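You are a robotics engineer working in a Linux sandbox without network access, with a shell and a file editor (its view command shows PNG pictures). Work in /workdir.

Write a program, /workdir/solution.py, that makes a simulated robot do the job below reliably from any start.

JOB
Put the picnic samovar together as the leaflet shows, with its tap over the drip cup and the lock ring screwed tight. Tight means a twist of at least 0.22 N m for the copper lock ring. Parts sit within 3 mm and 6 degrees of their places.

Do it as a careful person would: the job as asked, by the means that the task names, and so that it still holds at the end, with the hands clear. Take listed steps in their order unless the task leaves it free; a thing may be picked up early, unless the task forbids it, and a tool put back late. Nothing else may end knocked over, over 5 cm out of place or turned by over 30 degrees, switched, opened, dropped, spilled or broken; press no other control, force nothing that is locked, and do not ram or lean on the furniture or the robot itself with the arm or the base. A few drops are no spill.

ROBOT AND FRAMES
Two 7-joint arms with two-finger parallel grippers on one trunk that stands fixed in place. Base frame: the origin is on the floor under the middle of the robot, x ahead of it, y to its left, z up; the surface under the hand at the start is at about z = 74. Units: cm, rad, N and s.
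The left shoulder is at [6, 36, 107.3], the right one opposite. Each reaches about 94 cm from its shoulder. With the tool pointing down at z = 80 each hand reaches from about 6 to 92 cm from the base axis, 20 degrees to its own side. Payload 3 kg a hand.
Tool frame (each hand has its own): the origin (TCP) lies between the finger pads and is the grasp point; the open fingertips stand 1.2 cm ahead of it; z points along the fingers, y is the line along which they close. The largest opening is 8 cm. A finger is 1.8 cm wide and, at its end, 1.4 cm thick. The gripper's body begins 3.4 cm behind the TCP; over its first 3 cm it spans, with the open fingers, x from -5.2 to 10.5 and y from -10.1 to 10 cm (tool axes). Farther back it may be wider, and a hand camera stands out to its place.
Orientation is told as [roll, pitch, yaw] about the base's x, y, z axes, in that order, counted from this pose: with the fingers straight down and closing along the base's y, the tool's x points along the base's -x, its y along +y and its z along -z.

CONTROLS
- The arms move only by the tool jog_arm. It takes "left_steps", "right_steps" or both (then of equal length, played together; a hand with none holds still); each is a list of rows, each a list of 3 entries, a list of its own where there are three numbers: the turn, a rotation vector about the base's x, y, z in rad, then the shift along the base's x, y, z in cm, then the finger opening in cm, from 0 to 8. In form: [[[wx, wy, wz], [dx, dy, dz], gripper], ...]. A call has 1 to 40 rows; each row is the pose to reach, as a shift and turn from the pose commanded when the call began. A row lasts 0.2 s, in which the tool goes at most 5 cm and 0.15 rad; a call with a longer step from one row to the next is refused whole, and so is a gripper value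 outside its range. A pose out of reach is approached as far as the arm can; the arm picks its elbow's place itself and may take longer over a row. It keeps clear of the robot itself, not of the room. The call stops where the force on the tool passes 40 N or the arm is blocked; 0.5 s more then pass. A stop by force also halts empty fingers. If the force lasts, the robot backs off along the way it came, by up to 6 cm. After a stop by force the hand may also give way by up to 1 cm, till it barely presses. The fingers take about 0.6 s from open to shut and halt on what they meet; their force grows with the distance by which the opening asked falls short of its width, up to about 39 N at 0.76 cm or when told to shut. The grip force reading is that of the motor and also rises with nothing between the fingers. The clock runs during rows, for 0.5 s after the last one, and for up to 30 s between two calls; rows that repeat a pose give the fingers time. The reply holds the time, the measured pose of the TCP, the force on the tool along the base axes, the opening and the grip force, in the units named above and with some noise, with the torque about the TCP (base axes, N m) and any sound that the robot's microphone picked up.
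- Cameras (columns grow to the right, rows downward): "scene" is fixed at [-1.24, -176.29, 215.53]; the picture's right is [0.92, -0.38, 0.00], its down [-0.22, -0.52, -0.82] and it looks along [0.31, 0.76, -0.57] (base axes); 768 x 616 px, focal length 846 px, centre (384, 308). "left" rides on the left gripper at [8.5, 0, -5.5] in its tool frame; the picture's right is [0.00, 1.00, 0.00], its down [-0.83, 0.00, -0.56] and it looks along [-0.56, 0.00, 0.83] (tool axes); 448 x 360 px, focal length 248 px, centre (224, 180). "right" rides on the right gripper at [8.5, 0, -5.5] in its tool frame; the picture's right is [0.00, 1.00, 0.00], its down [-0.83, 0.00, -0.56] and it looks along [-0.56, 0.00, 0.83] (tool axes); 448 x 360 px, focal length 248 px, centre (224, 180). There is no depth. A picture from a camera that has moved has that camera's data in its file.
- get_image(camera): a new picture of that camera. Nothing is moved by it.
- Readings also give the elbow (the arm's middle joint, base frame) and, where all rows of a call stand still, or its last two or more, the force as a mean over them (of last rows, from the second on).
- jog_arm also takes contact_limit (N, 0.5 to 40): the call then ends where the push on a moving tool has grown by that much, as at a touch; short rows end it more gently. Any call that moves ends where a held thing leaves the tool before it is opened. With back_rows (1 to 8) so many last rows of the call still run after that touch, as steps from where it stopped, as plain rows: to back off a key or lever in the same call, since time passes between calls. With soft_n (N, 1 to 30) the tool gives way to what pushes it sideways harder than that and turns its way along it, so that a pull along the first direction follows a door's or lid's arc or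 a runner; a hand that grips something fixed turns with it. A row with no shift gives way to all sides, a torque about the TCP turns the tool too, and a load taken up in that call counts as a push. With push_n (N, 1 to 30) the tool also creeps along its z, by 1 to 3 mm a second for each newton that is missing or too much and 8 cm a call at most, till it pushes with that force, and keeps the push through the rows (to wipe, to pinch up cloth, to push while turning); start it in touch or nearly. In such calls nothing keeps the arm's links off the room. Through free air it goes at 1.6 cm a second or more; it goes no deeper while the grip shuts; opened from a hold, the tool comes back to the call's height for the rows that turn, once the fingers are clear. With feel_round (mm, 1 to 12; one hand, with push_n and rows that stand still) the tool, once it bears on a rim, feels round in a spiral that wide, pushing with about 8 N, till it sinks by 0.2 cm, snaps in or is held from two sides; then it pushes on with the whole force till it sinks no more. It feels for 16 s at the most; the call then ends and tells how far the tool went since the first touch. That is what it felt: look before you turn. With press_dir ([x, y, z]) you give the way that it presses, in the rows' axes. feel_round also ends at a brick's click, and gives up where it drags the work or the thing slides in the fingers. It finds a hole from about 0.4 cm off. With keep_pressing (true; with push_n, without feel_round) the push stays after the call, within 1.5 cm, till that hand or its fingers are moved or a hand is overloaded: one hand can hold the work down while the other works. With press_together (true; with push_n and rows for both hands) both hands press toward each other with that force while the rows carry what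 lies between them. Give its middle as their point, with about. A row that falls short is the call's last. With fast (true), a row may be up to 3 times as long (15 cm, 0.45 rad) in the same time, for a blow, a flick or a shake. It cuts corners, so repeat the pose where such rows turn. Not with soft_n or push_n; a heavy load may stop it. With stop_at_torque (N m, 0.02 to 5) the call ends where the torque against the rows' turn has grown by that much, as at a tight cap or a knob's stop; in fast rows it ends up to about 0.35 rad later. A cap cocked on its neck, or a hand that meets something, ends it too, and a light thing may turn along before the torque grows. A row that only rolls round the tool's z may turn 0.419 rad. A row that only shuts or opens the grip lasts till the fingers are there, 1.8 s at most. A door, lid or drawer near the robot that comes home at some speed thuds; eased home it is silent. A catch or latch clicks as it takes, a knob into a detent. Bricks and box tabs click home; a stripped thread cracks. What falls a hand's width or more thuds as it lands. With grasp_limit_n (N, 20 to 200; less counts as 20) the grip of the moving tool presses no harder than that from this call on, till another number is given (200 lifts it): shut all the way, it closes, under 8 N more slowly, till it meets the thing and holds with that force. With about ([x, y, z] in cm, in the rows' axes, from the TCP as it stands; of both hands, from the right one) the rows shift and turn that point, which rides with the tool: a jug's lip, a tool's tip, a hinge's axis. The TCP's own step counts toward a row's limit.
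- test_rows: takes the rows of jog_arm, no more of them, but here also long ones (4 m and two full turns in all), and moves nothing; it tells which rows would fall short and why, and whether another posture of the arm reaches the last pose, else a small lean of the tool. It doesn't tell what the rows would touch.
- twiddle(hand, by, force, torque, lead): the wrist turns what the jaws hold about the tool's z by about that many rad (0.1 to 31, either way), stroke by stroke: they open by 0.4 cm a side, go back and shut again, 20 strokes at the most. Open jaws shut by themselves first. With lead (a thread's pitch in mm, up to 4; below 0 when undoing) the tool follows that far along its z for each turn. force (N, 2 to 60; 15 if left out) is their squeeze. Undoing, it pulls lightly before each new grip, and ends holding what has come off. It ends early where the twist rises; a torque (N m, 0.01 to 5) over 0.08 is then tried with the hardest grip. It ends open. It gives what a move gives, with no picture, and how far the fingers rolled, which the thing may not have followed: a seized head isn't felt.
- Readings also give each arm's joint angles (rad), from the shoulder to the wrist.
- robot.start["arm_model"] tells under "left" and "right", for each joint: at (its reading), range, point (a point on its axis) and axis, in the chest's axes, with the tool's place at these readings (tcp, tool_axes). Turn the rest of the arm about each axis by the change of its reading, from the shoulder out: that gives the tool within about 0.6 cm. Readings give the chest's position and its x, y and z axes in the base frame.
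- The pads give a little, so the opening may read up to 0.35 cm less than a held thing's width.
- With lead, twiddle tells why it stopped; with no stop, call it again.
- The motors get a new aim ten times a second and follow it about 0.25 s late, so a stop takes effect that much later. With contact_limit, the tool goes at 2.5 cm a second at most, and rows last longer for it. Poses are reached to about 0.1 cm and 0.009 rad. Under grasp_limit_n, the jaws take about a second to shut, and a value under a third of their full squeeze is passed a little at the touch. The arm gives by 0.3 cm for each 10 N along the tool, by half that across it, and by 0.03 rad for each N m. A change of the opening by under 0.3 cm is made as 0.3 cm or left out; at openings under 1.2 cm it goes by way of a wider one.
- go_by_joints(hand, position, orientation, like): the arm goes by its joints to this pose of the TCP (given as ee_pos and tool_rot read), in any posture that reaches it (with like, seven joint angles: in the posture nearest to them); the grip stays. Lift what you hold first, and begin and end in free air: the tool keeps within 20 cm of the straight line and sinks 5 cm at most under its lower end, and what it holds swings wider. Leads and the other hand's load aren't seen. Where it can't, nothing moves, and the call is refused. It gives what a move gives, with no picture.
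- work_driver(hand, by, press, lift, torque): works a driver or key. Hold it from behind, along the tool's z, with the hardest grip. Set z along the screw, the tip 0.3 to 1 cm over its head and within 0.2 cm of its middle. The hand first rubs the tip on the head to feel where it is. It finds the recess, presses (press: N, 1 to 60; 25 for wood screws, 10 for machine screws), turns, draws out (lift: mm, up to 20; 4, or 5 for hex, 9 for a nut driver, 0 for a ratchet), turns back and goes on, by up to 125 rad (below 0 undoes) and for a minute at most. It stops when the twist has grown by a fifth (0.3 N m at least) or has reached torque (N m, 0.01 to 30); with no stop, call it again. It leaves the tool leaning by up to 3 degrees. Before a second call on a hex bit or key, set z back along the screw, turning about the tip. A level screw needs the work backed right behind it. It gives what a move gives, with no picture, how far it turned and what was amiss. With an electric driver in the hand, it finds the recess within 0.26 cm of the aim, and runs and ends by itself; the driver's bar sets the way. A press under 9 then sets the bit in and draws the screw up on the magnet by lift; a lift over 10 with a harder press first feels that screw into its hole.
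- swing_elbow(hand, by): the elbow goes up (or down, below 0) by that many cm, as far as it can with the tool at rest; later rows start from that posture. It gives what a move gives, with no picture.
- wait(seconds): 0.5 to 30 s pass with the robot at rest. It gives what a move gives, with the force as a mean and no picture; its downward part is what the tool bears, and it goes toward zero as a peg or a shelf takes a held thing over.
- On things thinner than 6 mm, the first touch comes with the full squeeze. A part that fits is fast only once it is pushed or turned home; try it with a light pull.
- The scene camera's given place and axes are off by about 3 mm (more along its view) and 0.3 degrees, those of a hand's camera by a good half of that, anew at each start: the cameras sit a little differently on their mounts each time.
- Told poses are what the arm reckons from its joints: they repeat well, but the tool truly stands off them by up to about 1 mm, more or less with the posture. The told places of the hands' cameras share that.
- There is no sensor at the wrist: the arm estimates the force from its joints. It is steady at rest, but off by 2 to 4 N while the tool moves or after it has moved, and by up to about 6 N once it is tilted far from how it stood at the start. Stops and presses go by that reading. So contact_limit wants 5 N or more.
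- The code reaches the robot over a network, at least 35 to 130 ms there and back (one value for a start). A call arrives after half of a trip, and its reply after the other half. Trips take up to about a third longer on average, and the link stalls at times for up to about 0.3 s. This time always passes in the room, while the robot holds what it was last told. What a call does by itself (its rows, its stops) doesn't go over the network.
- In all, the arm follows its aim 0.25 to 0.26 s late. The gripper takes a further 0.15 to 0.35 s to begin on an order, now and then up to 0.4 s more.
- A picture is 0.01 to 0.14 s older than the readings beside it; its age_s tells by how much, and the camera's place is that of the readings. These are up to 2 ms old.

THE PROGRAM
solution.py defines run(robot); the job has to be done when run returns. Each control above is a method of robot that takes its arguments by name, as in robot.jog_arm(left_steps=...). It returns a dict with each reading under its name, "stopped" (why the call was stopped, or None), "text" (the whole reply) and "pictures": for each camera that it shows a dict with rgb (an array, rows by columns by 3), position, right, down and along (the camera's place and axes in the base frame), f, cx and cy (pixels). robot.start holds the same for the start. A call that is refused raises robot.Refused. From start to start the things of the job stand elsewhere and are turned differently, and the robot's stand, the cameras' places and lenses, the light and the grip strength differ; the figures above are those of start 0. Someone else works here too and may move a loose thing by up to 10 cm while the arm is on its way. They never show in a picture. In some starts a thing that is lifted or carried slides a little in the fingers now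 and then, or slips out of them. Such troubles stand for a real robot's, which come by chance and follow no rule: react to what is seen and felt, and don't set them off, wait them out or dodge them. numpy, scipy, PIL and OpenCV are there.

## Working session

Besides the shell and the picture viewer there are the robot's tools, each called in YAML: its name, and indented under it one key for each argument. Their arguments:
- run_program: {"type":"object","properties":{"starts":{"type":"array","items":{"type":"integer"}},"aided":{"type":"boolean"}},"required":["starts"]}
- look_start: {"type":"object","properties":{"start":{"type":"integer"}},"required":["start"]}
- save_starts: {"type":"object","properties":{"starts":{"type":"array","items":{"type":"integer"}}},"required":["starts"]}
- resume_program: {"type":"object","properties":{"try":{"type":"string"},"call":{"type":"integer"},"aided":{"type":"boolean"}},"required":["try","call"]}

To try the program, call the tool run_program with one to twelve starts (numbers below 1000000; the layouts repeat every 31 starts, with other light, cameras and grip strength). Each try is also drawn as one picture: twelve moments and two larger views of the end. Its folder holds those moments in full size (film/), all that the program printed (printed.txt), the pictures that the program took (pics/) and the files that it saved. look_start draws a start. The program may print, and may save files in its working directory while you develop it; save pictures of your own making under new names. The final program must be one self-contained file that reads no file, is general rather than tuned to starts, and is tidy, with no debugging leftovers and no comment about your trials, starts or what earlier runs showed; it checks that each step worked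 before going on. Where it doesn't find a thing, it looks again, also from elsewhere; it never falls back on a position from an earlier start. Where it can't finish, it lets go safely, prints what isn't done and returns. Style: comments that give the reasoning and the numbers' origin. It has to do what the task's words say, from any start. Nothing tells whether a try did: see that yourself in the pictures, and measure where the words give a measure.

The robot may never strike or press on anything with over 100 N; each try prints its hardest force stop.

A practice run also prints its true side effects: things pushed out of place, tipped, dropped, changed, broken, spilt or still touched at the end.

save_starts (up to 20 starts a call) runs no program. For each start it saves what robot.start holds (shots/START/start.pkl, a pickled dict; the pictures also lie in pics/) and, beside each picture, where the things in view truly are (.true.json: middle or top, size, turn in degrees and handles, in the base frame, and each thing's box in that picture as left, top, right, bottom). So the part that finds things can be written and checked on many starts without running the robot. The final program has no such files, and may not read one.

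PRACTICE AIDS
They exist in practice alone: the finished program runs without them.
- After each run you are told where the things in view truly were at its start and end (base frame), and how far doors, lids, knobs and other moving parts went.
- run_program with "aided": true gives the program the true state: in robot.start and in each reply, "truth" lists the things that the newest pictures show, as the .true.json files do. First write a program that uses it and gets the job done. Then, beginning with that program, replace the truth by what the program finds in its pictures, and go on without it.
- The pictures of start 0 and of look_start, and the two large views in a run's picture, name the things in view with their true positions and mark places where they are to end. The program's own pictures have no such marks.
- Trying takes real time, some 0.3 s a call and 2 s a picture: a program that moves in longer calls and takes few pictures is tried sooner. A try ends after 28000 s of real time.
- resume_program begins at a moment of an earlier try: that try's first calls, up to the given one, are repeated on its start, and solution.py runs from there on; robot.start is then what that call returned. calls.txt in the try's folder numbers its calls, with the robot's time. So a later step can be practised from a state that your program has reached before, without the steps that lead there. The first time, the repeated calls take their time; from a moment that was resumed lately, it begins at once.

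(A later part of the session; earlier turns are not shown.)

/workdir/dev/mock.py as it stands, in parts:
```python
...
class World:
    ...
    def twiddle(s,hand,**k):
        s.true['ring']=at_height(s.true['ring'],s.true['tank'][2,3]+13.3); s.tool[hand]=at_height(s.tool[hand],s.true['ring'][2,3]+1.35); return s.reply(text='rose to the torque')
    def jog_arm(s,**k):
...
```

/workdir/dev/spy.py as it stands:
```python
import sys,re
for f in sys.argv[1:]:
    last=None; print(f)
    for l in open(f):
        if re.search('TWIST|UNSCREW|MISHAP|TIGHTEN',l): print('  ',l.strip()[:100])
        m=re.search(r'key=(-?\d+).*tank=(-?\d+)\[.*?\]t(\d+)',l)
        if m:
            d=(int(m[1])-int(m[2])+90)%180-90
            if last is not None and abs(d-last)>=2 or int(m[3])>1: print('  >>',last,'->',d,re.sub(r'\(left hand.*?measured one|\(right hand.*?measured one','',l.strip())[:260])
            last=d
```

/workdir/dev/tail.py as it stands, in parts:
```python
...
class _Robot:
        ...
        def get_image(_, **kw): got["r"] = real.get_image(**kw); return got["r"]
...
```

resume_program:
  try: "037_start65"
  call: 285
  aided: true

```text
start 65: the program ran to its end; ended at 515 s after 25 calls; force stops 0; side effects: picnic samovar tank is still touched; picture: runs/038_start65/film.png
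truly, at the start (base frame, cm): samovar foot middle [79.9, 2.2, 77.0], turned -108.0 degrees; ash drawer middle [64.5, -28.9, 75.6], turned -91.0 degrees; samovar tank middle [76.3, 31.7, 82.5], turned -88.0 degrees; iron grate middle [72.8, 19.0, 76.0], turned -88.0 degrees; samovar ring lid middle [82.9, -39.7, 75.9], turned -91.0 degrees; tap key middle [63.8, 18.7, 77.2], turned -88.0 degrees; brass drip cup middle [63.0, 25.6, 75.9], turned -88.0 degrees; samovar crown middle [72.9, -41.6, 76.1], turned -91.0 degrees; blue china cover middle [64.4, -41.0, 76.1], turned -91.0 degrees; blue china pot middle [77.5, -27.4, 77.5], turned -91.0 degrees; copper lock ring middle [62.3, 34.1, 75.2], turned -88.0 degrees; samovar tank tray middle [73.4, 27.6, 74.9], turned -88.0 degrees; china teapot tray middle [74.5, -33.6, 74.7], turned -91.0 degrees
truly, at the end (base frame, cm): samovar foot middle [70.9, 3.0, 77.0], turned -101.0 degrees; samovar tank middle [72.4, 2.8, 87.1], turned -100.0 degrees; iron grate middle [75.1, 2.2, 80.0], turned -128.0 degrees; samovar ring lid middle [75.3, 2.3, 91.2], turned -40.0 degrees; tap key middle [66.9, 3.8, 84.4], turned -100.0 degrees; brass drip cup middle [64.5, 4.3, 75.7], turned -84.0 degrees; samovar crown middle [72.9, -41.6, 76.1], turned -91.0 degrees; blue china cover middle [64.4, -41.0, 76.1], turned -91.0 degrees; blue china pot middle [77.5, -27.4, 77.5], turned -91.0 degrees; copper lock ring middle [75.3, 2.3, 93.3], turned -101.0 degrees; china teapot tray middle [74.5, -33.6, 74.7], turned -91.0 degrees; samovar tank tray middle [73.4, 27.6, 74.9], turned -88.0 degrees; samovar leaflet middle [106.9, -11.1, 87.3], turned -89.0 degrees
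, 77.0] y-101.0 t0 tank=[72.4, 2.8, 87.1] y-100.0 t0 key=[66.9, 3.8, 84.4] y-100.0 t0 R [73.88, -5.41, 88.85] [0.4, 0.3, -0.5] [-0.1, -0.23, 0.13] 5.66 20.2 
 502.4 foot=[70.9, 3.0, 77.0] y-101.0 t0 tank=[72.4, 2.8, 87.1] y-100.0 t0 key=[66.9, 3.8, 84.4] y-100.0 t0 R [73.88, -5.41, 88.85] [0.5, 0.2, -0.3] [-0.11, -0.2, 0.18] 5.66 20.1 
 503.5 foot=[70.9, 3.0, 77.0] y-101.0 t0 tank=[72.4, 2.8, 87.1] y-100.0 t0 key=[66.9, 3.8, 84.4] y-100.0 t0 R [73.88, -5.41, 88.85] [0.4, 0.1, -0.4] [-0.1, -0.23, 0.1] 5.66 20.8 
 504.6 foot=[70.9, 3.0, 77.0] y-101.0 t0 tank=[72.4, 2.8, 87.1] y-100.0 t0 key=[66.9, 3.8, 84.4] y-100.0 t0 R [73.88, -5.41, 88.85] [0.4, 0.2, -0.5] [-0.09, -0.19, 0.15] 5.66 20.7 
 505.6 foot=[70.9, 3.0, 77.0] y-101.0 t0 tank=[72.4, 2.8, 87.1] y-100.0 t0 key=[66.9, 3.8, 84.4] y-100.0 t0 R [73.88, -5.41, 88.85] [0.5, 0.1, -0.5] [-0.1, -0.18, 0.16] 5.66 20.7 
 506.7 foot=[70.9, 3.0, 77.0] y-101.0 t0 tank=[72.4, 2.8, 87.1] y-100.0 t0 key=[66.9, 3.8, 84.4] y-100.0 t0 R [73.88, -5.41, 88.85] [0.5, 0.1, -0.5] [-0.11, -0.2, 0.14] 5.66 21.2 
 507.8 foot=[70.9, 3.0, 77.0] y-101.0 t0 tank=[72.4, 2.8, 87.1] y-100.0 t0 key=[66.9, 3.8, 84.4] y-100.0 t0 R [73.88, -5.41, 88.85] [0.4, 0.2, -0.6] [-0.1, -0.2, 0.16] 5.66 20.6 
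 508.9 foot=[70.9, 3.0, 77.0] y-101.0 t0 tank=[72.4, 2.8, 87.1] y-100.0 t0 key=[66.9, 3.8, 84.4] y-100.0 t0 R [73.88, -5.41, 88.85] [0.5, 0.0, -0.4] [-0.11, -0.18, 0.16] 5.66 20.5 
 510.0 foot=[70.9, 3.0, 77.0] y-101.0 t0 tank=[72.4, 2.8, 87.1] y-100.0 t0 key=[66.9, 3.8, 84.4] y-100.0 t0 R [73.88, -5.41, 88.85] [0.4, 0.1, -0.6] [-0.07, -0.21, 0.12] 5.66 21.0 
 511.1 foot=[70.9, 3.0, 77.0] y-101.0 t0 tank=[72.4, 2.8, 87.1] y-100.0 t0 key=[66.9, 3.8, 84.4] y-100.0 t0 R [73.88, -5.41, 88.85] [0.4, 0.1, -0.5] [-0.09, -0.18, 0.16] 5.66 20.6 
 512.1 foot=[70.9, 3.0, 77.0] y-101.0 t0 tank=[72.4, 2.8, 87.1] y-100.0 t0 key=[66.9, 3.8, 84.4] y-100.0 t0 R [73.88, -5.41, 88.85] [0.5, 0.0, -0.7] [-0.08, -0.2, 0.12] 5.66 20.6 
 513.2 foot=[70.9, 3.0, 77.0] y-101.0 t0 tank=[72.4, 2.8, 87.1] y-100.0 t0 key=[66.9, 3.8, 84.4] y-100.0 t0 R [73.88, -5.41, 88.85] [0.4, 0.1, -0.5] [-0.1, -0.2, 0.09] 5.66 20.7 
 514.3 foot=[70.9, 3.0, 77.0] y-101.0 t0 tank=[72.4, 2.8, 87.1] y-100.0 t0 key=[66.9, 3.8, 84.4] y-100.0 t0 R [73.88, -5.41, 88.85] [0.4, 0.0, -0.5] [-0.1, -0.21, 0.12] 5.66 20.3 
 515.4 foot=[70.9, 3.0, 77.0] y-101.0 t0 tank=[72.4, 2.8, 87.1] y-100.0 t0 key=[66.9, 3.8, 84.4] y-100.0 t0 R [73.88, -5.41, 88.85] [0.5, 0.0, -0.5] [-0.08, -0.21, 0.12] 5.66 20.7
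```

```bash
cd /workdir && head -4 runs/038_start65/printed.txt | cut -c1-600; cat > solution.py <<'EOF'
import numpy as np
N={'samovar foot':'foot','samovar tank':'tank','iron grate':'grate','samovar ring lid':'lid','tap key':'key','copper lock ring':'ring','brass drip cup':'cup'}
def show(r,tag=''):
    t={N[o['name']]:o for o in r.get('truth') or [] if o['name'] in N}
    print(tag, r['time'], *[f"{n}={o['centre']} y{o['yaw']} t{o['tilt']}" for n,o in t.items() if n in('key','tank','foot','ring')], 'R',r['right_ee_pos'],r['right_contact_force'],r['right_width'],'L',r['left_ee_pos'],r['left_tool_rot'],r['left_elbow'],r['right_elbow'],'heard' if 'heard' in r['text'] else '')
def run(robot):
    show(robot.start)
    robot.get_image(camera='scene')
    show(robot.wait(seconds=0.5))
EOF
```

```text
[{'name': 'tap key', 'centre': [66.9, 3.8, 84.4], 'size': [2.6, 1.5, 5.2], 'yaw': -100.0, 'tilt': 0, 'foot_top_z': [81.8, 87.0]}]
 489.1 foot=[70.9, 3.1, 77.0] y-101.0 t0 tank=[72.4, 2.8, 87.1] y-100.0 t0 key=[66.9, 3.8, 84.4] y-100.0 t0 R [73.88, -5.4, 88.85] [0.5, 0.3, -0.3] [-0.07, -0.21, 0.16] 5.66 20.7 
 490.3 foot=[70.9, 3.1, 77.0] y-101.0 t0 tank=[72.4, 2.8, 87.1] y-100.0 t0 key=[66.9, 3.8, 84.4] y-100.0 t0 R [73.88, -5.4, 88.85] [0.4, 0.5, -0.5] [-0.07, -0.21, 0.1] 5.66 20.8 
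 491.4 foot=[70.9, 3.1, 77.0] y-101.0 t0 tank=[72.4, 2.8, 87.1] y-100.0 t0 key=[66.9, 3.8, 84.4] y-100.0 t0 R [73.88, -5.4, 88.85] [0.5, 0.4, -0.4] [-0.09, -0.19, 0.15] 5.66 21.3 
```

resume_program:
  try: "037_start65"
  call: 286
  aided: true

```text
start 65: the program ran to its end; ended at 497 s after 2 calls; force stops 0; side effects: picnic samovar ring is still touched; picnic samovar tank is still touched; picture: runs/039_start65/film.png
truly, at the start (base frame, cm): samovar foot middle [79.9, 2.2, 77.0], turned -108.0 degrees; ash drawer middle [64.5, -28.9, 75.6], turned -91.0 degrees; samovar tank middle [76.3, 31.7, 82.5], turned -88.0 degrees; iron grate middle [72.8, 19.0, 76.0], turned -88.0 degrees; samovar ring lid middle [82.9, -39.7, 75.9], turned -91.0 degrees; tap key middle [63.8, 18.7, 77.2], turned -88.0 degrees; brass drip cup middle [63.0, 25.6, 75.9], turned -88.0 degrees; samovar crown middle [72.9, -41.6, 76.1], turned -91.0 degrees; blue china cover middle [64.4, -41.0, 76.1], turned -91.0 degrees; blue china pot middle [77.5, -27.4, 77.5], turned -91.0 degrees; copper lock ring middle [62.3, 34.1, 75.2], turned -88.0 degrees; samovar tank tray middle [73.4, 27.6, 74.9], turned -88.0 degrees; china teapot tray middle [74.5, -33.6, 74.7], turned -91.0 degrees
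truly, at the end (base frame, cm): samovar foot middle [71.1, 3.0, 77.0], turned -101.0 degrees; samovar tank middle [72.9, 3.0, 87.3], turned -104.0 degrees; samovar ring lid middle [75.9, 2.3, 91.3], turned -43.0 degrees; tap key middle [69.4, 3.9, 75.1], turned -4.0 degrees; brass drip cup middle [64.6, 4.2, 75.7], turned -83.0 degrees; samovar crown middle [72.9, -41.6, 76.1], turned -91.0 degrees; blue china cover middle [64.4, -41.0, 76.1], turned -91.0 degrees; blue china pot middle [77.5, -27.4, 77.5], turned -91.0 degrees; copper lock ring middle [75.9, 2.3, 93.4], turned -99.0 degrees; china teapot tray middle [74.5, -33.6, 74.7], turned -91.0 degrees; samovar tank tray middle [73.4, 27.6, 74.9], turned -88.0 degrees; samovar leaflet middle [106.9, -11.1, 87.3], turned -89.0 degrees
 496.1 foot=[71.1, 3.0, 77.0] y-101.0 t0 tank=[72.9, 3.0, 87.3] y-104.0 t2 key=[69.4, 3.9, 75.1] y-4.0 t99 ring=[75.9, 2.3, 93.4] y-99.0 t2 R [73.88, -5.46, 88.88] [-0.1, -2.3, -0.1] 5.66 L [75.24, 2.24, 94.07] [0.004, 0.002, 0.869] [31.81, 21.31, 121.0] [35.81, -49.09, 109.71] heard
 497.3 foot=[71.1, 3.0, 77.0] y-101.0 t0 tank=[72.9, 3.0, 87.3] y-104.0 t2 key=[69.4, 3.9, 75.1] y-4.0 t99 ring=[75.9, 2.3, 93.4] y-99.0 t2 R [73.88, -5.46, 88.87] [-0.4, -2.3, 0.1] 5.66 L [75.24, 2.25, 94.07] [0.004, 0.002, 0.868] [31.81, 21.31, 121.0] [35.81, -49.09, 109.71]
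```

```bash
cd /workdir && cat > solution.py <<'EOF'
import numpy as np
N={'samovar foot':'foot','samovar tank':'tank','iron grate':'grate','samovar ring lid':'lid','tap key':'key','copper lock ring':'ring','brass drip cup':'cup'}
L=open('log.txt','w')
def show(r,tag=''):
    t={N[o['name']]:o for o in r.get('truth') or [] if o['name'] in N}
    print(tag, r['time'], *[f"{n}={o['centre']} y{o['yaw']:.0f} t{o['tilt']}" for n,o in t.items() if n in('key','tank','lid','ring','grate')], 'R',r['right_contact_force'],'L',r['left_ee_pos'],r['left_tool_rot'],r['left_contact_force'],'heard' if 'heard' in r['text'] else '',file=L,flush=True)
    return r
def run(robot):
    show(robot.start)
    robot.get_image(camera='scene')
    for sign,n in ((1,4),(-1,4),(1,32),(-1,32),(1,16),(-1,16),(1,32),(-1,32)):
        for k in range(32//n):
            show(robot.jog_arm(left_steps=[[[0,0,sign*4.1/31*(i+1)*31/32],[0,0,0],6.5] for i in range(n)]))
EOF
```

```text
(no output)
```

resume_program:
  try: "037_start65"
  call: 285
  aided: true

```text
start 65: the program ran to its end; ended at 555 s after 25 calls; force stops 0; side effects: picnic samovar tank is still touched; picture: runs/040_start65/film.png
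truly, at the start (base frame, cm): samovar foot middle [79.9, 2.2, 77.0], turned -108.0 degrees; ash drawer middle [64.5, -28.9, 75.6], turned -91.0 degrees; samovar tank middle [76.3, 31.7, 82.5], turned -88.0 degrees; iron grate middle [72.8, 19.0, 76.0], turned -88.0 degrees; samovar ring lid middle [82.9, -39.7, 75.9], turned -91.0 degrees; tap key middle [63.8, 18.7, 77.2], turned -88.0 degrees; brass drip cup middle [63.0, 25.6, 75.9], turned -88.0 degrees; samovar crown middle [72.9, -41.6, 76.1], turned -91.0 degrees; blue china cover middle [64.4, -41.0, 76.1], turned -91.0 degrees; blue china pot middle [77.5, -27.4, 77.5], turned -91.0 degrees; copper lock ring middle [62.3, 34.1, 75.2], turned -88.0 degrees; samovar tank tray middle [73.4, 27.6, 74.9], turned -88.0 degrees; china teapot tray middle [74.5, -33.6, 74.7], turned -91.0 degrees
truly, at the end (base frame, cm): samovar foot middle [71.0, 2.8, 77.0], turned -100.0 degrees; samovar tank middle [72.3, 2.6, 87.2], turned -100.0 degrees; samovar ring lid middle [75.2, 2.1, 91.3], turned -41.0 degrees; tap key middle [66.8, 3.4, 84.5], turned -86.0 degrees; brass drip cup middle [64.7, 3.6, 76.1], turned -79.0 degrees; samovar crown middle [72.9, -41.6, 76.1], turned -91.0 degrees; blue china cover middle [64.4, -41.0, 76.1], turned -91.0 degrees; blue china pot middle [77.5, -27.4, 77.5], turned -91.0 degrees; copper lock ring middle [75.2, 2.2, 93.4], turned -101.0 degrees; china teapot tray middle [74.5, -33.6, 74.7], turned -91.0 degrees; samovar tank tray middle [73.4, 27.6, 74.9], turned -88.0 degrees; samovar leaflet middle [106.9, -11.1, 87.3], turned -89.0 degrees
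```

```bash
cd /workdir; cut -c1-330 runs/040_start65/log.txt
```

```text
 489.1 tank=[72.4, 2.8, 87.1] y-100 t0 lid=[75.3, 2.4, 91.2] y-40 t0 key=[66.9, 3.8, 84.4] y-100 t0 ring=[75.3, 2.3, 93.3] y-101 t0 R [0.5, 0.3, -0.3] L [75.22, 2.34, 94.08] [0.0, -0.004, 3.058] [-1.5, -0.4, 1.3] 
 490.6 tank=[72.4, 2.8, 87.1] y-100 t0 lid=[75.3, 2.4, 91.2] y-40 t0 key=[66.9, 3.8, 84.4] y-100 t0 ring=[75.3, 2.3, 93.3] y-101 t0 R [0.7, 0.3, -0.4] L [75.24, 2.36, 94.04] [0.002, -0.005, -2.717] [-2.0, 1.5, 1.0] 
 492.0 tank=[72.4, 2.8, 87.1] y-100 t0 lid=[75.3, 2.4, 91.2] y-40 t0 key=[66.9, 3.8, 84.4] y-100 t0 ring=[75.3, 2.3, 93.3] y-101 t0 R [0.7, 0.5, -0.5] L [75.21, 2.32, 94.07] [0.002, -0.007, -2.201] [-0.4, 1.0, 0.4] 
 493.4 tank=[72.4, 2.8, 87.1] y-100 t0 lid=[75.3, 2.4, 91.2] y-40 t0 key=[66.9, 3.8, 84.4] y-100 t0 ring=[75.3, 2.3, 93.3] y-101 t0 R [0.5, 0.4, 0.2] L [75.22, 2.35, 94.07] [0.002, -0.002, -1.688] [-0.7, -0.4, 0.2] 
 494.8 tank=[72.4, 2.8, 87.1] y-100 t0 lid=[75.3, 2.4, 91.2] y-40 t0 key=[66.9, 3.8, 84.4] y-100 t0 ring=[75.3, 2.3, 93.3] y-101 t0 R [0.7, 0.4, -0.3] L [75.2, 2.32, 94.06] [0.0, -0.003, -1.176] [-0.1, 0.2, 0.9] 
 496.2 tank=[72.4, 2.8, 87.1] y-100 t0 lid=[75.3, 2.3, 91.2] y-40 t0 key=[66.9, 3.8, 84.4] y-100 t0 ring=[75.3, 2.3, 93.3] y-101 t0 R [-0.1, -0.6, -0.5] L [75.22, 2.28, 94.09] [0.003, -0.002, -0.667] [0.9, 0.5, 0.5] 
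 497.6 tank=[72.4, 2.8, 87.1] y-100 t0 lid=[75.3, 2.3, 91.2] y-40 t0 key=[66.9, 3.8, 84.4] y-100 t0 ring=[75.3, 2.3, 93.3] y-101 t0 R [0.1, -0.9, -0.5] L [75.24, 2.27, 94.08] [0.002, -0.003, -0.15] [-1.4, 0.9, 2.2] 
 499.0 tank=[72.4, 2.8, 87.1] y-100 t0 lid=[75.3, 2.3, 91.2] y-40 t0 key=[66.9, 3.8, 84.4] y-100 t0 ring=[75.3, 2.3, 93.3] y-101 t0 R [0.5, -0.6, -0.6] L [75.26, 2.28, 94.04] [0.0, -0.003, 0.356] [-1.6, -0.1, -0.2] 
 500.4 tank=[72.4, 2.8, 87.1] y-100 t0 lid=[75.3, 2.3, 91.2] y-40 t0 key=[66.9, 3.8, 84.4] y-100 t0 ring=[75.3, 2.3, 93.3] y-101 t0 R [1.0, -0.1, -0.5] L [75.22, 2.3, 94.09] [0.007, 0.0, 0.876] [-0.8, -0.3, 0.4] 
 501.9 tank=[72.4, 2.8, 87.1] y-100 t0 lid=[75.3, 2.3, 91.2] y-40 t0 key=[66.9, 3.8, 84.4] y-100 t0 ring=[75.3, 2.3, 93.3] y-101 t0 R [0.2, -0.6, -0.5] L [75.25, 2.38, 94.05] [0.003, -0.002, 0.358] [-0.8, 0.5, 1.0] 
 503.3 tank=[72.4, 2.8, 87.1] y-100 t0 lid=[75.3, 2.3, 91.2] y-40 t0 key=[66.9, 3.8, 84.4] y-100 t0 ring=[75.3, 2.3, 93.3] y-101 t0 R [0.1, -0.8, -0.4] L [75.26, 2.3, 94.13] [0.003, -0.001, -0.155] [-0.1, -0.7, 2.2] 
 504.7 tank=[72.4, 2.8, 87.1] y-100 t0 lid=[75.3, 2.3, 91.2] y-40 t0 key=[66.9, 3.8, 84.4] y-100 t0 ring=[75.3, 2.3, 93.3] y-101 t0 R [0.5, -0.8, -0.4] L [75.25, 2.32, 94.12] [0.005, -0.002, -0.671] [-0.6, 0.7, -0.7] 
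 506.1 tank=[72.4, 2.8, 87.1] y-100 t0 lid=[75.3, 2.3, 91.2] y-40 t0 key=[66.9, 3.8, 84.4] y-100 t0 ring=[75.3, 2.3, 93.3] y-101 t0 R [0.9, -0.4, -0.6] L [75.2, 2.33, 94.07] [0.007, 0.0, -1.183] [0.0, 0.6, 2.3] 
 507.4 tank=[72.4, 2.8, 87.1] y-100 t0 lid=[75.3, 2.3, 91.2] y-40 t0 key=[66.9, 3.8, 84.4] y-100 t0 ring=[75.3, 2.3, 93.3] y-101 t0 R [0.5, -0.3, -0.5] L [75.16, 2.3, 94.07] [0.005, -0.007, -1.693] [-0.2, -0.2, 1.0] 
 508.8 tank=[72.3, 2.6, 87.2] y-100 t1 lid=[75.1, 2.1, 91.3] y-41 t1 key=[66.8, 3.4, 84.5] y-86 t2 ring=[75.2, 2.2, 93.4] y-101 t1 R [-0.8, -1.2, 0.3] L [75.25, 2.33, 94.1] [0.005, -0.002, -2.206] [-0.3, -0.3, 1.1] 
 510.2 tank=[72.3, 2.6, 87.2] y-100 t1 lid=[75.1, 2.1, 91.3] y-41 t1 key=[66.7, 3.4, 84.5] y-86 t1 ring=[75.2, 2.2, 93.4] y-101 t1 R [-0.8, -1.0, 0.3] L [75.24, 2.36, 94.07] [0.005, 0.0, -2.717] [-0.7, 0.3, 4.0] 
 511.6 tank=[72.3, 2.6, 87.2] y-100 t1 lid=[75.1, 2.1, 91.3] y-41 t1 key=[66.7, 3.4, 84.5] y-86 t1 ring=[75.2, 2.2, 93.4] y-101 t1 R [-0.7, -1.0, 0.4] L [75.3, 2.4, 94.06] [0.003, -0.007, 3.049] [0.3, 0.8, 1.2] 
 518.6 tank=[72.3, 2.6, 87.2] y-100 t1 lid=[75.2, 2.1, 91.3] y-41 t1 key=[66.7, 3.4, 84.5] y-86 t1 ring=[75.2, 2.2, 93.4] y-101 t1 R [-0.5, -0.9, 0.3] L [75.28, 2.33, 94.1] [0.003, 0.0, 0.874] [-0.2, 1.1, -0.5] 
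 525.5 tank=[72.3, 2.6, 87.2] y-100 t1 lid=[75.2, 2.1, 91.3] y-41 t1 key=[66.7, 3.4, 84.5] y-86 t1 ring=[75.2, 2.2, 93.4] y-101 t1 R [-0.7, -1.2, 0.7] L [75.29, 2.3, 94.05] [0.0, 0.0, 3.052] [-0.2, 0.9, 1.5] 
 529.3 tank=[72.3, 2.6, 87.2] y-100 t1 lid=[75.2, 2.1, 91.3] y-41 t1 key=[66.8, 3.4, 84.5] y-86 t1 ring=[75.2, 2.2, 93.4] y-101 t1 R [0.0, -1.2, 0.7] L [75.2, 2.35, 94.07] [0.002, -0.002, -1.176] [0.2, -0.9, 1.1] 
 533.1 tank=[72.3, 2.6, 87.2] y-100 t1 lid=[75.2, 2.1, 91.3] y-41 t1 key=[66.8, 3.4, 84.5] y-86 t1 ring=[75.2, 2.2, 93.4] y-101 t1 R [-0.1, -1.4, 0.8] L [75.28, 2.3, 94.03] [0.005, -0.005, 0.878] [-1.1, 0.4, 0.8] 
 537.0 tank=[72.3, 2.6, 87.2] y-100 t1 lid=[75.2, 2.1, 91.3] y-41 t1 key=[66.8, 3.4, 84.5] y-86 t1 ring=[75.2, 2.2, 93.4] y-101 t1 R [-0.4, -1.8, 0.7] L [75.26, 2.31, 94.09] [0.009, -0.002, -1.178] [-1.7, 0.8, 0.3] 
 540.8 tank=[72.3, 2.6, 87.2] y-100 t1 lid=[75.2, 2.1, 91.3] y-41 t1 key=[66.8, 3.4, 84.5] y-86 t1 ring=[75.2, 2.2, 93.4] y-101 t1 R [-0.2, -1.8, 0.7] L [75.29, 2.36, 94.07] [0.0, 0.002, 3.055] [-0.6, 1.0, 1.4] 
 547.8 tank=[72.3, 2.6, 87.2] y-100 t1 lid=[75.2, 2.1, 91.3] y-41 t1 key=[66.8, 3.4, 84.5] y-86 t1 ring=[75.2, 2.2, 93.4] y-101 t1 R [-0.1, -1.5, 0.7] L [75.29, 2.33, 94.04] [0.003, 0.002, 0.874] [-0.8, -1.1, 1.9] 
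 554.8 tank=[72.3, 2.6, 87.2] y-100 t1 lid=[75.2, 2.1, 91.3] y-41 t1 key=[66.8, 3.4, 84.5] y-86 t1 ring=[75.2, 2.2, 93.4] y-101 t1 R [0.3, -1.5, 0.7] L [75.3, 2.28, 94.07] [0.004, 0.002, 3.053] [-1.3, 0.8, 1.9] 
```

```bash
cd /workdir && cat > dev/xh.py <<'EOF'
import numpy as np
N={'samovar foot':'foot','samovar tank':'tank','iron grate':'grate','samovar ring lid':'lid','tap key':'key','copper lock ring':'ring','brass drip cup':'cup'}
L=open('log.txt','w')
def show(r,tag=''):
    t={N[o['name']]:o for o in r.get('truth') or [] if o['name'] in N}
    print(tag, r['time'], *[f"{n}={o['centre']} y{o['yaw']:.0f} t{o['tilt']}" for n,o in t.items() if n in('key','tank','cup','ring','foot')], 'R',r['right_contact_force'],r['right_width'],'L',r['left_contact_force'],r['left_torque'][2],'heard' if 'heard' in r['text'] else '',(r['stopped'] or '')[:20],file=L,flush=True)
    return r
def swing(robot,a,n,op,dz=0,**k):
    return show(robot.jog_arm(left_steps=[[[0,0,a*(i+1)/n],[0,0,dz*(i+1)/n],op] for i in range(n)],**k))
EOF
cat dev/xh.py > solution.py; cat >> solution.py <<'EOF'
def run(robot):
    show(robot.start)
    robot.get_image(camera='scene')
    show(robot.jog_arm(right_steps=[[[0,0,0],[0,0,0],8]]*3),'open')
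    for rep in range(2):
        show(robot.jog_arm(left_steps=[[[0,0,0],[0,0,0],0]]*3,grasp_limit_n=20),'shut')
        for k in range(4): swing(robot,1.025,8,0,0.033)
        show(robot.jog_arm(left_steps=[[[0,0,0],[0,0,0],6.5]]*3),'open')
        swing(robot,-4.1,32,6.5)
    for rep in range(2):
        swing(robot,4.1,32,6.5)
        show(robot.jog_arm(left_steps=[[[0,0,0],[0,0,0],0]]*3,grasp_limit_n=20),'shut')
        for k in range(4): swing(robot,-1.025,8,0,-0.033)
        show(robot.jog_arm(left_steps=[[[0,0,0],[0,0,0],6.5]]*3),'open')
EOF
```

```text
(no output)
```

resume_program:
  try: "037_start65"
  call: 285
  aided: true

```text
start 65: the program ran to its end; ended at 567 s after 30 calls; force stops 0; side effects: none; picture: runs/041_start65/film.png
truly, at the start (base frame, cm): samovar foot middle [79.9, 2.2, 77.0], turned -108.0 degrees; ash drawer middle [64.5, -28.9, 75.6], turned -91.0 degrees; samovar tank middle [76.3, 31.7, 82.5], turned -88.0 degrees; iron grate middle [72.8, 19.0, 76.0], turned -88.0 degrees; samovar ring lid middle [82.9, -39.7, 75.9], turned -91.0 degrees; tap key middle [63.8, 18.7, 77.2], turned -88.0 degrees; brass drip cup middle [63.0, 25.6, 75.9], turned -88.0 degrees; samovar crown middle [72.9, -41.6, 76.1], turned -91.0 degrees; blue china cover middle [64.4, -41.0, 76.1], turned -91.0 degrees; blue china pot middle [77.5, -27.4, 77.5], turned -91.0 degrees; copper lock ring middle [62.3, 34.1, 75.2], turned -88.0 degrees; samovar tank tray middle [73.4, 27.6, 74.9], turned -88.0 degrees; china teapot tray middle [74.5, -33.6, 74.7], turned -91.0 degrees
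truly, at the end (base frame, cm): samovar foot middle [70.9, 3.1, 77.0], turned -101.0 degrees; samovar tank middle [72.4, 3.2, 87.1], turned -108.0 degrees; samovar ring lid middle [75.2, 2.4, 91.2], turned -48.0 degrees; tap key middle [67.1, 5.0, 84.4], turned -108.0 degrees; brass drip cup middle [64.5, 4.3, 75.7], turned -84.0 degrees; samovar crown middle [72.9, -41.6, 76.1], turned -91.0 degrees; blue china cover middle [64.4, -41.0, 76.1], turned -91.0 degrees; blue china pot middle [77.5, -27.4, 77.5], turned -91.0 degrees; copper lock ring middle [75.2, 2.3, 93.3], turned -101.0 degrees; china teapot tray middle [74.5, -33.6, 74.7], turned -91.0 degrees; samovar tank tray middle [73.4, 27.6, 74.9], turned -88.0 degrees; samovar leaflet middle [106.9, -11.1, 87.3], turned -89.0 degrees
```

```bash
cd /workdir; cut -c1-330 runs/041_start65/log.txt | sed -e 's/cup=[^k]*//'
```

```text
 489.1 foot=[70.9, 3.1, 77.0] y-101 t0 tank=[72.4, 2.8, 87.1] y-100 t0 key=[66.9, 3.8, 84.4] y-100 t0 
open 490.8 foot=[70.9, 3.1, 77.0] y-101 t0 tank=[72.4, 2.8, 87.1] y-100 t0 key=[66.9, 3.8, 84.4] y-100 t0 
shut 492.9 foot=[70.9, 3.1, 77.0] y-101 t0 tank=[72.4, 2.8, 87.1] y-100 t0 key=[66.9, 3.8, 84.4] y-100 t0 
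 495.1 foot=[70.9, 3.1, 77.0] y-101 t0 tank=[72.4, 2.8, 87.1] y-100 t0 key=[66.9, 3.8, 84.4] y-100 t0 
 497.3 foot=[70.9, 3.1, 77.0] y-101 t0 tank=[72.4, 2.8, 87.1] y-100 t0 key=[66.9, 3.8, 84.4] y-100 t0 
 499.4 foot=[70.9, 3.1, 77.0] y-101 t0 tank=[72.4, 2.8, 87.1] y-100 t0 key=[66.9, 3.8, 84.4] y-100 t0 
 501.6 foot=[70.9, 3.1, 77.0] y-101 t0 tank=[72.4, 2.8, 87.1] y-100 t0 key=[66.9, 3.7, 84.4] y-100 t0 
open 503.2 foot=[70.9, 3.1, 77.0] y-101 t0 tank=[72.4, 2.8, 87.1] y-100 t0 key=[66.9, 3.7, 84.4] y-100 t0 
 510.2 foot=[70.9, 3.1, 77.0] y-101 t0 tank=[72.4, 2.8, 87.1] y-100 t0 key=[66.9, 3.7, 84.4] y-100 t0 
shut 511.8 foot=[70.9, 3.1, 77.0] y-101 t0 tank=[72.4, 2.8, 87.1] y-100 t0 key=[66.9, 3.8, 84.4] y-100 t0 
 514.0 foot=[70.9, 3.1, 77.0] y-101 t0 tank=[72.4, 2.8, 87.1] y-100 t0 key=[66.9, 3.8, 84.4] y-100 t0 
 516.2 foot=[70.9, 3.1, 77.0] y-101 t0 tank=[72.4, 2.8, 87.1] y-100 t0 key=[66.9, 3.8, 84.4] y-100 t0 
 518.4 foot=[70.9, 3.1, 77.0] y-101 t0 tank=[72.4, 2.8, 87.1] y-100 t0 key=[66.9, 3.8, 84.4] y-100 t0 
 520.5 foot=[70.9, 3.1, 77.0] y-101 t0 tank=[72.4, 2.8, 87.1] y-100 t0 key=[66.9, 3.7, 84.4] y-100 t0 
open 522.1 foot=[70.9, 3.1, 77.0] y-101 t0 tank=[72.4, 2.8, 87.1] y-100 t0 key=[66.9, 3.8, 84.4] y-100 t0 
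 529.1 foot=[70.9, 3.1, 77.0] y-101 t0 tank=[72.4, 2.8, 87.1] y-100 t0 key=[66.9, 3.8, 84.4] y-100 t0 
 536.2 foot=[70.9, 3.1, 77.0] y-101 t0 tank=[72.4, 2.8, 87.1] y-100 t0 key=[66.9, 3.8, 84.4] y-100 t0 
shut 537.8 foot=[70.9, 3.1, 77.0] y-101 t0 tank=[72.4, 2.8, 87.1] y-100 t0 key=[66.9, 3.8, 84.4] y-100 t0 
 540.0 foot=[70.9, 3.1, 77.0] y-101 t0 tank=[72.4, 2.8, 87.1] y-100 t0 key=[66.9, 3.8, 84.4] y-100 t0 
 542.1 foot=[70.9, 3.1, 77.0] y-101 t0 tank=[72.4, 2.8, 87.1] y-100 t0 key=[66.9, 3.8, 84.4] y-100 t0 
 544.3 foot=[70.9, 3.1, 77.0] y-101 t0 tank=[72.4, 2.8, 87.1] y-101 t0 key=[66.9, 3.9, 84.4] y-101 t0 
 546.5 foot=[70.9, 3.1, 77.0] y-101 t0 tank=[72.4, 2.9, 87.1] y-102 t0 key=[66.9, 4.1, 84.4] y-102 t0 
open 547.9 foot=[70.9, 3.1, 77.0] y-101 t0 tank=[72.4, 2.9, 87.1] y-102 t0 key=[66.9, 4.1, 84.4] y-102 t0 
 554.9 foot=[70.9, 3.1, 77.0] y-101 t0 tank=[72.4, 2.9, 87.1] y-102 t0 key=[66.9, 4.1, 84.4] y-102 t0 
shut 556.5 foot=[70.9, 3.1, 77.0] y-101 t0 tank=[72.4, 2.9, 87.1] y-102 t0 key=[66.9, 4.1, 84.4] y-102 t0 
 558.7 foot=[70.9, 3.1, 77.0] y-101 t0 tank=[72.4, 3.2, 87.1] y-108 t0 key=[67.1, 4.9, 84.4] y-108 t0 
 560.9 foot=[70.9, 3.1, 77.0] y-101 t0 tank=[72.5, 3.3, 87.1] y-108 t1 key=[67.1, 5.0, 84.4] y-108 t1 
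 563.0 foot=[70.9, 3.1, 77.0] y-101 t0 tank=[72.5, 3.3, 87.1] y-108 t1 key=[67.2, 5.0, 84.5] y-108 t1 
 565.2 foot=[70.9, 3.1, 77.0] y-101 t0 tank=[72.5, 3.2, 87.1] y-108 t0 key=[67.2, 5.0, 84.5] y-109 t0 
open 566.6 foot=[70.9, 3.1, 77.0] y-101 t0 tank=[72.4, 3.2, 87.1] y-108 t0 key=[67.1, 4.9, 84.4] y-108 t1 
```

```bash
cd /workdir && cat dev/xh.py > solution.py; cat >> solution.py <<'EOF'
def run(robot):
    show(robot.start)
    robot.get_image(camera='scene')
    show(robot.jog_arm(right_steps=[[[0,0,0],[0,0,0],6.1]]*3),'cage')
    for rep in range(40):
        show(robot.jog_arm(left_steps=[[[0,0,0],[0,0,0],0]]*3,grasp_limit_n=20),'shut')
        swing(robot,4.1,32,0,0.13)
        swing(robot,-4.1,32,0,-0.13)
    show(robot.jog_arm(left_steps=[[[0,0,0],[0,0,0],6.5]]*3),'open')
    show(robot.jog_arm(right_steps=[[[0,0,0],[0,0,0],5.3]]*3),'squeeze')
    for rep in range(20): show(robot.wait(seconds=20))
EOF
cat > dev/jolts.py <<'EOF'
import sys,re
for f in sys.argv[1:]:
    last=None
    for l in open(f):
        y={m[1]:(float(m[3]),eval(m[2])) for m in re.finditer(r'(\w+)=(\[.*?\]) y(-?\d+)',l)}
        if not {'key','tank','cup','foot'}<=set(y): continue
        s=(y['key'][0]-y['tank'][0],y['cup'][0]-y['foot'][0],y['cup'][1][2]*10)
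        if last is None or max(abs(a-b) for a,b in zip(s,last))>=2 or l[:4] not in('shut',) and l[0]!=' ': print(l.strip()[:260]); last=s
    print(l.strip()[:260])
EOF
```

```text
(no output)
```

resume_program:
  try: "037_start65"
  call: 285
  aided: true

```text
start 65: the program ran to its end; ended at 1516 s after 144 calls; force stops 0; side effects: picnic samovar tank is still touched; picture: runs/042_start65/film.png
truly, at the start (base frame, cm): samovar foot middle [79.9, 2.2, 77.0], turned -108.0 degrees; ash drawer middle [64.5, -28.9, 75.6], turned -91.0 degrees; samovar tank middle [76.3, 31.7, 82.5], turned -88.0 degrees; iron grate middle [72.8, 19.0, 76.0], turned -88.0 degrees; samovar ring lid middle [82.9, -39.7, 75.9], turned -91.0 degrees; tap key middle [63.8, 18.7, 77.2], turned -88.0 degrees; brass drip cup middle [63.0, 25.6, 75.9], turned -88.0 degrees; samovar crown middle [72.9, -41.6, 76.1], turned -91.0 degrees; blue china cover middle [64.4, -41.0, 76.1], turned -91.0 degrees; blue china pot middle [77.5, -27.4, 77.5], turned -91.0 degrees; copper lock ring middle [62.3, 34.1, 75.2], turned -88.0 degrees; samovar tank tray middle [73.4, 27.6, 74.9], turned -88.0 degrees; china teapot tray middle [74.5, -33.6, 74.7], turned -91.0 degrees
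truly, at the end (base frame, cm): samovar foot middle [71.0, 3.1, 77.0], turned -101.0 degrees; samovar tank middle [72.4, 2.8, 87.1], turned -100.0 degrees; samovar ring lid middle [75.4, 2.3, 91.2], turned -37.0 degrees; tap key middle [66.9, 3.8, 84.4], turned -70.0 degrees; brass drip cup middle [64.5, 4.3, 75.7], turned -84.0 degrees; samovar crown middle [72.9, -41.6, 76.1], turned -91.0 degrees; blue china cover middle [64.4, -41.0, 76.1], turned -91.0 degrees; blue china pot middle [77.5, -27.4, 77.5], turned -91.0 degrees; copper lock ring middle [75.3, 2.3, 93.3], turned -109.0 degrees; china teapot tray middle [74.5, -33.6, 74.7], turned -91.0 degrees; samovar tank tray middle [73.4, 27.6, 74.9], turned -88.0 degrees; samovar leaflet middle [106.9, -11.1, 87.3], turned -89.0 degrees
```

```bash
cd /workdir; python3 dev/jolts.py runs/042_start65/log.txt
```

```text
489.1 foot=[70.9, 3.1, 77.0] y-101 t0 tank=[72.4, 2.8, 87.1] y-100 t0 key=[66.9, 3.8, 84.4] y-100 t0 cup=[64.5, 4.3, 75.7] y-84 t0 ring=[75.3, 2.3, 93.3] y-101 t0 R [0.5, 0.3, -0.3] 5.66 L [-1.5, -0.4, 1.3] 0.18
cage 490.8 foot=[70.9, 3.1, 77.0] y-101 t0 tank=[72.4, 2.8, 87.1] y-100 t0 key=[66.9, 3.8, 84.4] y-100 t0 cup=[64.5, 4.3, 75.7] y-84 t0 ring=[75.3, 2.3, 93.3] y-101 t0 R [0.9, -0.8, -0.5] 6.08 L [-1.6, -0.4, 1.4] 0.19
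545.0 foot=[71.0, 3.0, 77.0] y-101 t0 tank=[72.4, 2.7, 87.1] y-98 t0 key=[66.9, 3.4, 84.5] y-83 t3 cup=[64.5, 4.3, 75.7] y-84 t0 ring=[75.3, 2.3, 93.5] y131 t0 R [1.8, -1.3, -1.2] 6.08 L [-2.0, -0.3, 1.1] 0.17
590.8 foot=[71.0, 3.0, 77.0] y-101 t0 tank=[72.4, 2.7, 87.1] y-98 t0 key=[66.8, 3.5, 84.4] y-85 t0 cup=[64.5, 4.3, 75.7] y-84 t0 ring=[75.2, 2.3, 93.4] y129 t0 R [2.0, -0.3, 0.0] 6.08 L [0.0, -2.2, 1.8] 0.03
765.3 foot=[71.0, 3.0, 77.0] y-101 t0 tank=[72.4, 2.9, 87.1] y-101 t0 key=[66.9, 4.0, 84.4] y-73 t0 cup=[64.5, 4.3, 75.7] y-84 t0 ring=[75.2, 2.4, 93.3] y-110 t0 R [-0.5, -0.5, -1.2] 6.08 L [1.7, 0.0, 1.5] 0.23
971.3 foot=[71.0, 3.1, 77.0] y-101 t0 tank=[72.4, 2.8, 87.1] y-99 t0 key=[66.9, 3.6, 84.4] y-69 t0 cup=[64.5, 4.3, 75.7] y-84 t0 ring=[75.3, 2.3, 93.4] y125 t0 R [-0.2, -0.3, -1.6] 6.08 L [-1.4, -1.5, 1.3] 0.11
open 1101.9 foot=[71.0, 3.1, 77.0] y-101 t0 tank=[72.4, 2.9, 87.1] y-101 t0 key=[66.9, 4.0, 84.4] y-72 t0 cup=[64.5, 4.3, 75.7] y-84 t0 ring=[75.3, 2.3, 93.3] y-110 t0 R [1.0, -1.4, -0.8] 6.08 L [-1.1, -0.6, 2.7] 0.17
squeeze 1103.9 foot=[71.0, 3.1, 77.0] y-101 t0 tank=[72.4, 2.8, 87.1] y-100 t0 key=[66.9, 3.9, 84.4] y-70 t0 cup=[64.5, 4.3, 75.7] y-84 t0 ring=[75.3, 2.3, 93.3] y-109 t0 R [1.1, -1.3, -0.8] 5.66 L [-1.1, -0.6, 2.8] 0.16
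1515.5 foot=[71.0, 3.1, 77.0] y-101 t0 tank=[72.4, 2.8, 87.1] y-100 t0 key=[66.9, 3.8, 84.4] y-70 t0 cup=[64.5, 4.3, 75.7] y-84 t0 ring=[75.3, 2.3, 93.3] y-109 t0 R [0.8, -1.7, -0.7] 5.66 L [-1.2, -1.1, 2.8] 0.16
```

```bash
cd /workdir && python3 dev/spy.py runs/03[3-6]_start16/log.txt | cut -c1-250; for f in runs/037*/log.txt; do echo $f $(awk '/FREE_TANK/{h=1} h&&/CHECK_SEAT (key|tank)/{print $4, $NF}' $f | head -4); done
```

```text
runs/033_start16/log.txt
   [  0     0] TIGHTEN
   [ 35   634] TWIST 0.57
runs/034_start16/log.txt
   [  0     0] TIGHTEN
   [ 35   638] TWIST 0.62
   [ 55   671] UNSCREW
   [ 77   736] UNSCREWED
   [ 77   736] TIGHTEN
   [110   846] TWIST 0.52
   [130   875] UNSCREW
   [152   941] UNSCREWED
   [152   941] TIGHTEN
   [180  1032] TWIST 0.62
   [200  1066] UNSCREW
   [222  1133] UNSCREWED
   [222  1133] TIGHTEN
  >> 1 -> -1 [231  1148]   jog_ r 3  [73.12, -2.91, 88.88] [-0.012, -1.103, 1.414] F [-0.1, -2.4, -3.9] w 5.65 19.4   key=-10[65.9  5.9 81.8]t1 tank=-9[74.33  4.65 79.2 ]t0 ring=-57[74.3  4.6 92.9]t0
   [251  1221] TWIST 0.18
   [257  1235] TWIST 0.47
   [277  1266] UNSCREW
   [299  1335] UNSCREWED
   [299  1335] TIGHTEN
   [327  1425] TWIST 0.21
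   [333  1440] TWIST -0.2
   [337  1448] TWIST 0.32
   [341  1455] TWIST 0.25
   [345  1462] TWIST 0.06
   [349  1469] TWIST 0.57
runs/035_start16/log.txt
   [164   938] MISHAP in check_seat the key sits off its seat
   [164   938] MISHAP in inspect the key sits off its seat
runs/036_start16/log.txt
  >> 35 -> 2 [ 17   691]   jog_ r 40  [66.02, 6.34, 85.84] [-0.201, -0.44, -0.106] F [-0.3, 1.0, 0.8] w 2.45 31.9   key=-11[66.1  6.4 81.8]t3 tank=-13[74.3   4.55 79.2 ]t0
  >> 2 -> 52 [ 33   719]   jog_ l 6 {'contact_limit': 6.0} [65.08, 4.33, 86.4] [0.0, -0.452, -0.209] F [3.0, -0.8, 0.3] w 0.0 24.3   key=39[66.1  6.4 81.8]t2 tank=-13[74.3   4.55 79.2 ]t0
  >> 53 -> 60 [ 37   727]   jog_ l 5 {'contact_limit': 6.0} [64.32, 8.32, 86.39] [-0.007, -0.452, -0.204] F [2.5, 0.1, -1.1] w 0.0 24.8   key=51[66.   5.8 81.8]t2 tank=-9[74.33  4.55 79.2 ]t0
  >> 61 -> 21 [ 52   752]   jog_ l 9 {'contact_limit': 6.0} [64.02, 7.18, 86.39] [0.005, -0.449, -0.181] F [1.4, -1.5, -1.4] w 0.0 23.2   key=12[65.9  5.9 81.8]t0 tank=-9[74.33  4.55 79.2 ]t0
  >> 21 -> -3 [ 71   786]   jog_ r 29  [65.89, 5.83, 85.84] [-0.209, -0.438, -0.084] F [-1.2, -1.5, -1.5] w 2.45 31.6   key=-12[65.9  5.8 81.8]t2 tank=-9[74.33  4.55 79.2 ]t0
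  >> -3 -> -59 [ 87   813]   jog_ l 6 {'contact_limit': 6.0} [65.92, 8.05, 86.36] [0.004, -0.45, -0.185] F [1.6, -0.4, -2.6] w 0.0 24.3   key=-68[66.   5.9 81.8]t3 tank=-9[74.33  4.55 79.2 ]t0
  >> -59 -> -83 [ 91   822]   jog_ l 5 {'contact_limit': 6.0} [63.58, 4.65, 86.44] [0.0, -0.452, -0.172] F [2.7, -1.9, -1.2] w 0.0 25.1   key=-92[65.9  6.  81.8]t3 tank=-9[74.33  4.55 79.2 ]t0
  >> -83 -> -87 [ 92   823]   jog_ l 4  [61.8, 4.93, 90.05] [0.0, -0.453, -0.174] F [2.3, -1.7, -1.7] w 0.0 25.5   key=-96[65.9  5.9 81.8]t0 tank=-9[74.33  4.55 79.2 ]t0
  >> -87 -> -28 [106   846]   jog_ l 10 {'contact_limit': 6.0} [63.58, 5.29, 86.38] [0.0, -0.45, -0.178] F [2.8, -0.9, -2.2] w 0.0 24.6   key=-37[65.9  5.9 81.8]t0 tank=-9[74.33  4.55 79.2 ]t0
  >> -28 -> -3 [123   876]   jog_ l 31  [65.96, 5.91, 85.8] [0.201, -0.441, -0.25] F [1.6, -1.1, -1.5] w 2.45 31.8   key=-12[65.9  5.9 81.8]t1 tank=-9[74.23  4.55 79.2 ]t0
  >> -3 -> -55 [141   907]   jog_ l 6 {'contact_limit': 6.0} [65.82, 8.07, 86.42] [-0.002, -0.453, -0.176] F [0.4, -1.0, -0.5] w 0.0 23.0   key=-64[66.   5.9 81.8]t3 tank=-9[74.23  4.55 79.2 ]t0
  >> -55 -> -57 [142   908]   jog_ l 3  [64.1, 8.68, 86.39] [0.005, -0.449, -0.178] F [3.4, -0.4, 0.1] w 0.0 23.0   key=-66[65.9  5.9 81.8]t0 tank=-9[74.23  4.55 79.2 ]t0
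  >> -57 -> -74 [145   916]   jog_ l 5 {'contact_limit': 6.0} [63.47, 4.59, 86.4] [-0.002, -0.445, -0.173] F [3.2, -1.5, -1.6] w 0.0 23.3   key=-84[66.   6.  81.7]t3 tank=-10[74.23  4.6  79.2 ]t0
  >> -74 -> -77 [146   917]   jog_ l 4  [61.77, 4.82, 90.02] [-0.004, -0.445, -0.174] F [1.9, 0.2, -1.9] w 0.0 23.2   key=-87[65.9  6.  81.8]t0 tank=-10[74.23  4.6  79.2 ]t0
  >> -77 -> -27 [161   940]   jog_ l 9 {'contact_limit': 6.0} [63.57, 5.48, 86.38] [0.003, -0.452, -0.183] F [2.1, -0.4, -1.3] w 0.0 25.6   key=-37[65.9  6.  81.8]t0 tank=-10[74.23  4.6  79.2 ]t0
  >> -27 -> -3 [178   971]   jog_ l 31  [65.81, 5.99, 85.84] [0.196, -0.435, -0.284] F [1.7, -0.7, -0.9] w 2.44 31.8   key=-12[65.9  6.  81.8]t1 tank=-9[74.23  4.55 79.2 ]t0
  >> -3 -> 49 [192   993]   jog_ l 6 {'contact_limit': 6.0} [65.06, 3.83, 86.4] [-0.007, -0.452, -0.174] F [1.7, -1.2, 0.4] w 0.0 25.0   key=40[66.   6.  81.8]t3 tank=-9[74.23  4.55 79.2 ]t0
  >> 50 -> 53 [196  1002]   jog_ l 5 {'contact_limit': 6.0} [64.0, 7.75, 86.29] [0.007, -0.45, -0.189] F [2.2, 0.9, -0.2] w 0.0 24.8   key=48[65.9  5.3 81.8]t2 tank=-5[74.26  4.65 79.2 ]t0
  >> 53 -> 23 [213  1028]   jog_ l 10 {'contact_limit': 6.0} [63.85, 6.65, 86.44] [0.002, -0.452, -0.138] F [1.8, -1.1, -1.2] w 0.0 22.7   key=18[65.8  5.4 81.8]t0 tank=-5[74.26  4.65 79.2 ]t0
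  >> 23 -> -4 [232  1064]   jog_ r 33  [65.83, 5.35, 85.85] [-0.201, -0.441, -0.047] F [-1.3, -0.7, -1.2] w 2.45 32.4   key=-9[65.8  5.4 81.8]t2 tank=-5[74.26  4.65 79.2 ]t0
   [249  1095] TIGHTEN
   [271  1131] TWIST 0.67
  >> -4 -> -1 [293  1167]   jog_ l 5  [66.12, 6.48, 85.87] [0.204, -0.445, -0.288] F [1.4, -0.3, -2.1] w 2.44 31.8   key=-13[66.1  6.5 81.8]t2 tank=-12[74.41  4.7  79.2 ]t0
runs/037_start62/log.txt key 2.6 tank -0.2
runs/037_start63/log.txt key -0.4 tank -0.2
runs/037_start64/log.txt key 11.0 key -0.6 tank 0.6
runs/037_start65/log.txt tank -1.8 key -87.3 key -79.9 tank 0.2
runs/037_start66/log.txt key 1.2 tank -1.4
runs/037_start67/log.txt key -1.1 tank 0.1
runs/037_start68/log.txt
runs/037_start69/log.txt key -0.6 tank -0.9
runs/037_start70/log.txt key 1.7 tank 0.3
runs/037_start71/log.txt key -0.6 tank -0.9
runs/037_start72/log.txt key 3.7 key 1.3 tank -0.0
runs/037_start73/log.txt key 24.0 tank -4.5 key 1.9 tank -0.6
```

```bash
cd /workdir && grep -l twiddle runs/*/solution.py dev/*.py dev/src_ctx*/*.py 2>/dev/null | head; cat dev/xh.py > solution.py; cat >> solution.py <<'EOF'
def run(robot):
    show(robot.start)
    robot.get_image(camera='scene')
    show(robot.jog_arm(right_steps=[[[0,0,0],[0,0,0],6.1]]*3),'cage')
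    swing(robot,2.0,16,6.5)
    for rep in range(5):
        for s in (-1,1):
            r=show(robot.twiddle(hand='left',by=s*9,force=6,lead=s*2),'tw')
            print('   ',[l for l in r['text'].split('\n') if not l.startswith(('left','right','chest','time'))],r['left_ee_pos'],r['left_tool_rot'],r['left_width'],file=L)
EOF
```

```text
runs/009_start0/solution.py
runs/010_start0/solution.py
runs/013_start0/solution.py
runs/014_start0/solution.py
runs/015_start1/solution.py
runs/015_start2/solution.py
runs/015_start3/solution.py
runs/015_start4/solution.py
runs/016_start1/solution.py
runs/016_start10/solution.py
```

resume_program:
  try: "037_start65"
  call: 285
  aided: true

```text
start 65: the program ran to its end; ended at 822 s after 13 calls; force stops 0; side effects: picnic samovar tank is still touched; picnic samovar ring is still touched; picture: runs/043_start65/film.png
truly, at the start (base frame, cm): samovar foot middle [79.9, 2.2, 77.0], turned -108.0 degrees; ash drawer middle [64.5, -28.9, 75.6], turned -91.0 degrees; samovar tank middle [76.3, 31.7, 82.5], turned -88.0 degrees; iron grate middle [72.8, 19.0, 76.0], turned -88.0 degrees; samovar ring lid middle [82.9, -39.7, 75.9], turned -91.0 degrees; tap key middle [63.8, 18.7, 77.2], turned -88.0 degrees; brass drip cup middle [63.0, 25.6, 75.9], turned -88.0 degrees; samovar crown middle [72.9, -41.6, 76.1], turned -91.0 degrees; blue china cover middle [64.4, -41.0, 76.1], turned -91.0 degrees; blue china pot middle [77.5, -27.4, 77.5], turned -91.0 degrees; copper lock ring middle [62.3, 34.1, 75.2], turned -88.0 degrees; samovar tank tray middle [73.4, 27.6, 74.9], turned -88.0 degrees; china teapot tray middle [74.5, -33.6, 74.7], turned -91.0 degrees
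truly, at the end (base frame, cm): samovar foot middle [70.9, 3.1, 77.0], turned -101.0 degrees; samovar tank middle [72.4, 2.8, 87.1], turned -99.0 degrees; samovar ring lid middle [75.3, 2.3, 91.2], turned -39.0 degrees; tap key middle [66.8, 3.7, 84.4], turned -105.0 degrees; brass drip cup middle [64.5, 4.3, 75.7], turned -84.0 degrees; samovar crown middle [72.9, -41.6, 76.1], turned -91.0 degrees; blue china cover middle [64.4, -41.0, 76.1], turned -91.0 degrees; blue china pot middle [77.5, -27.4, 77.5], turned -91.0 degrees; copper lock ring middle [75.2, 2.3, 93.6], turned 40.0 degrees; china teapot tray middle [74.5, -33.6, 74.7], turned -91.0 degrees; samovar tank tray middle [73.4, 27.6, 74.9], turned -88.0 degrees; samovar leaflet middle [106.9, -11.1, 87.3], turned -89.0 degrees
```

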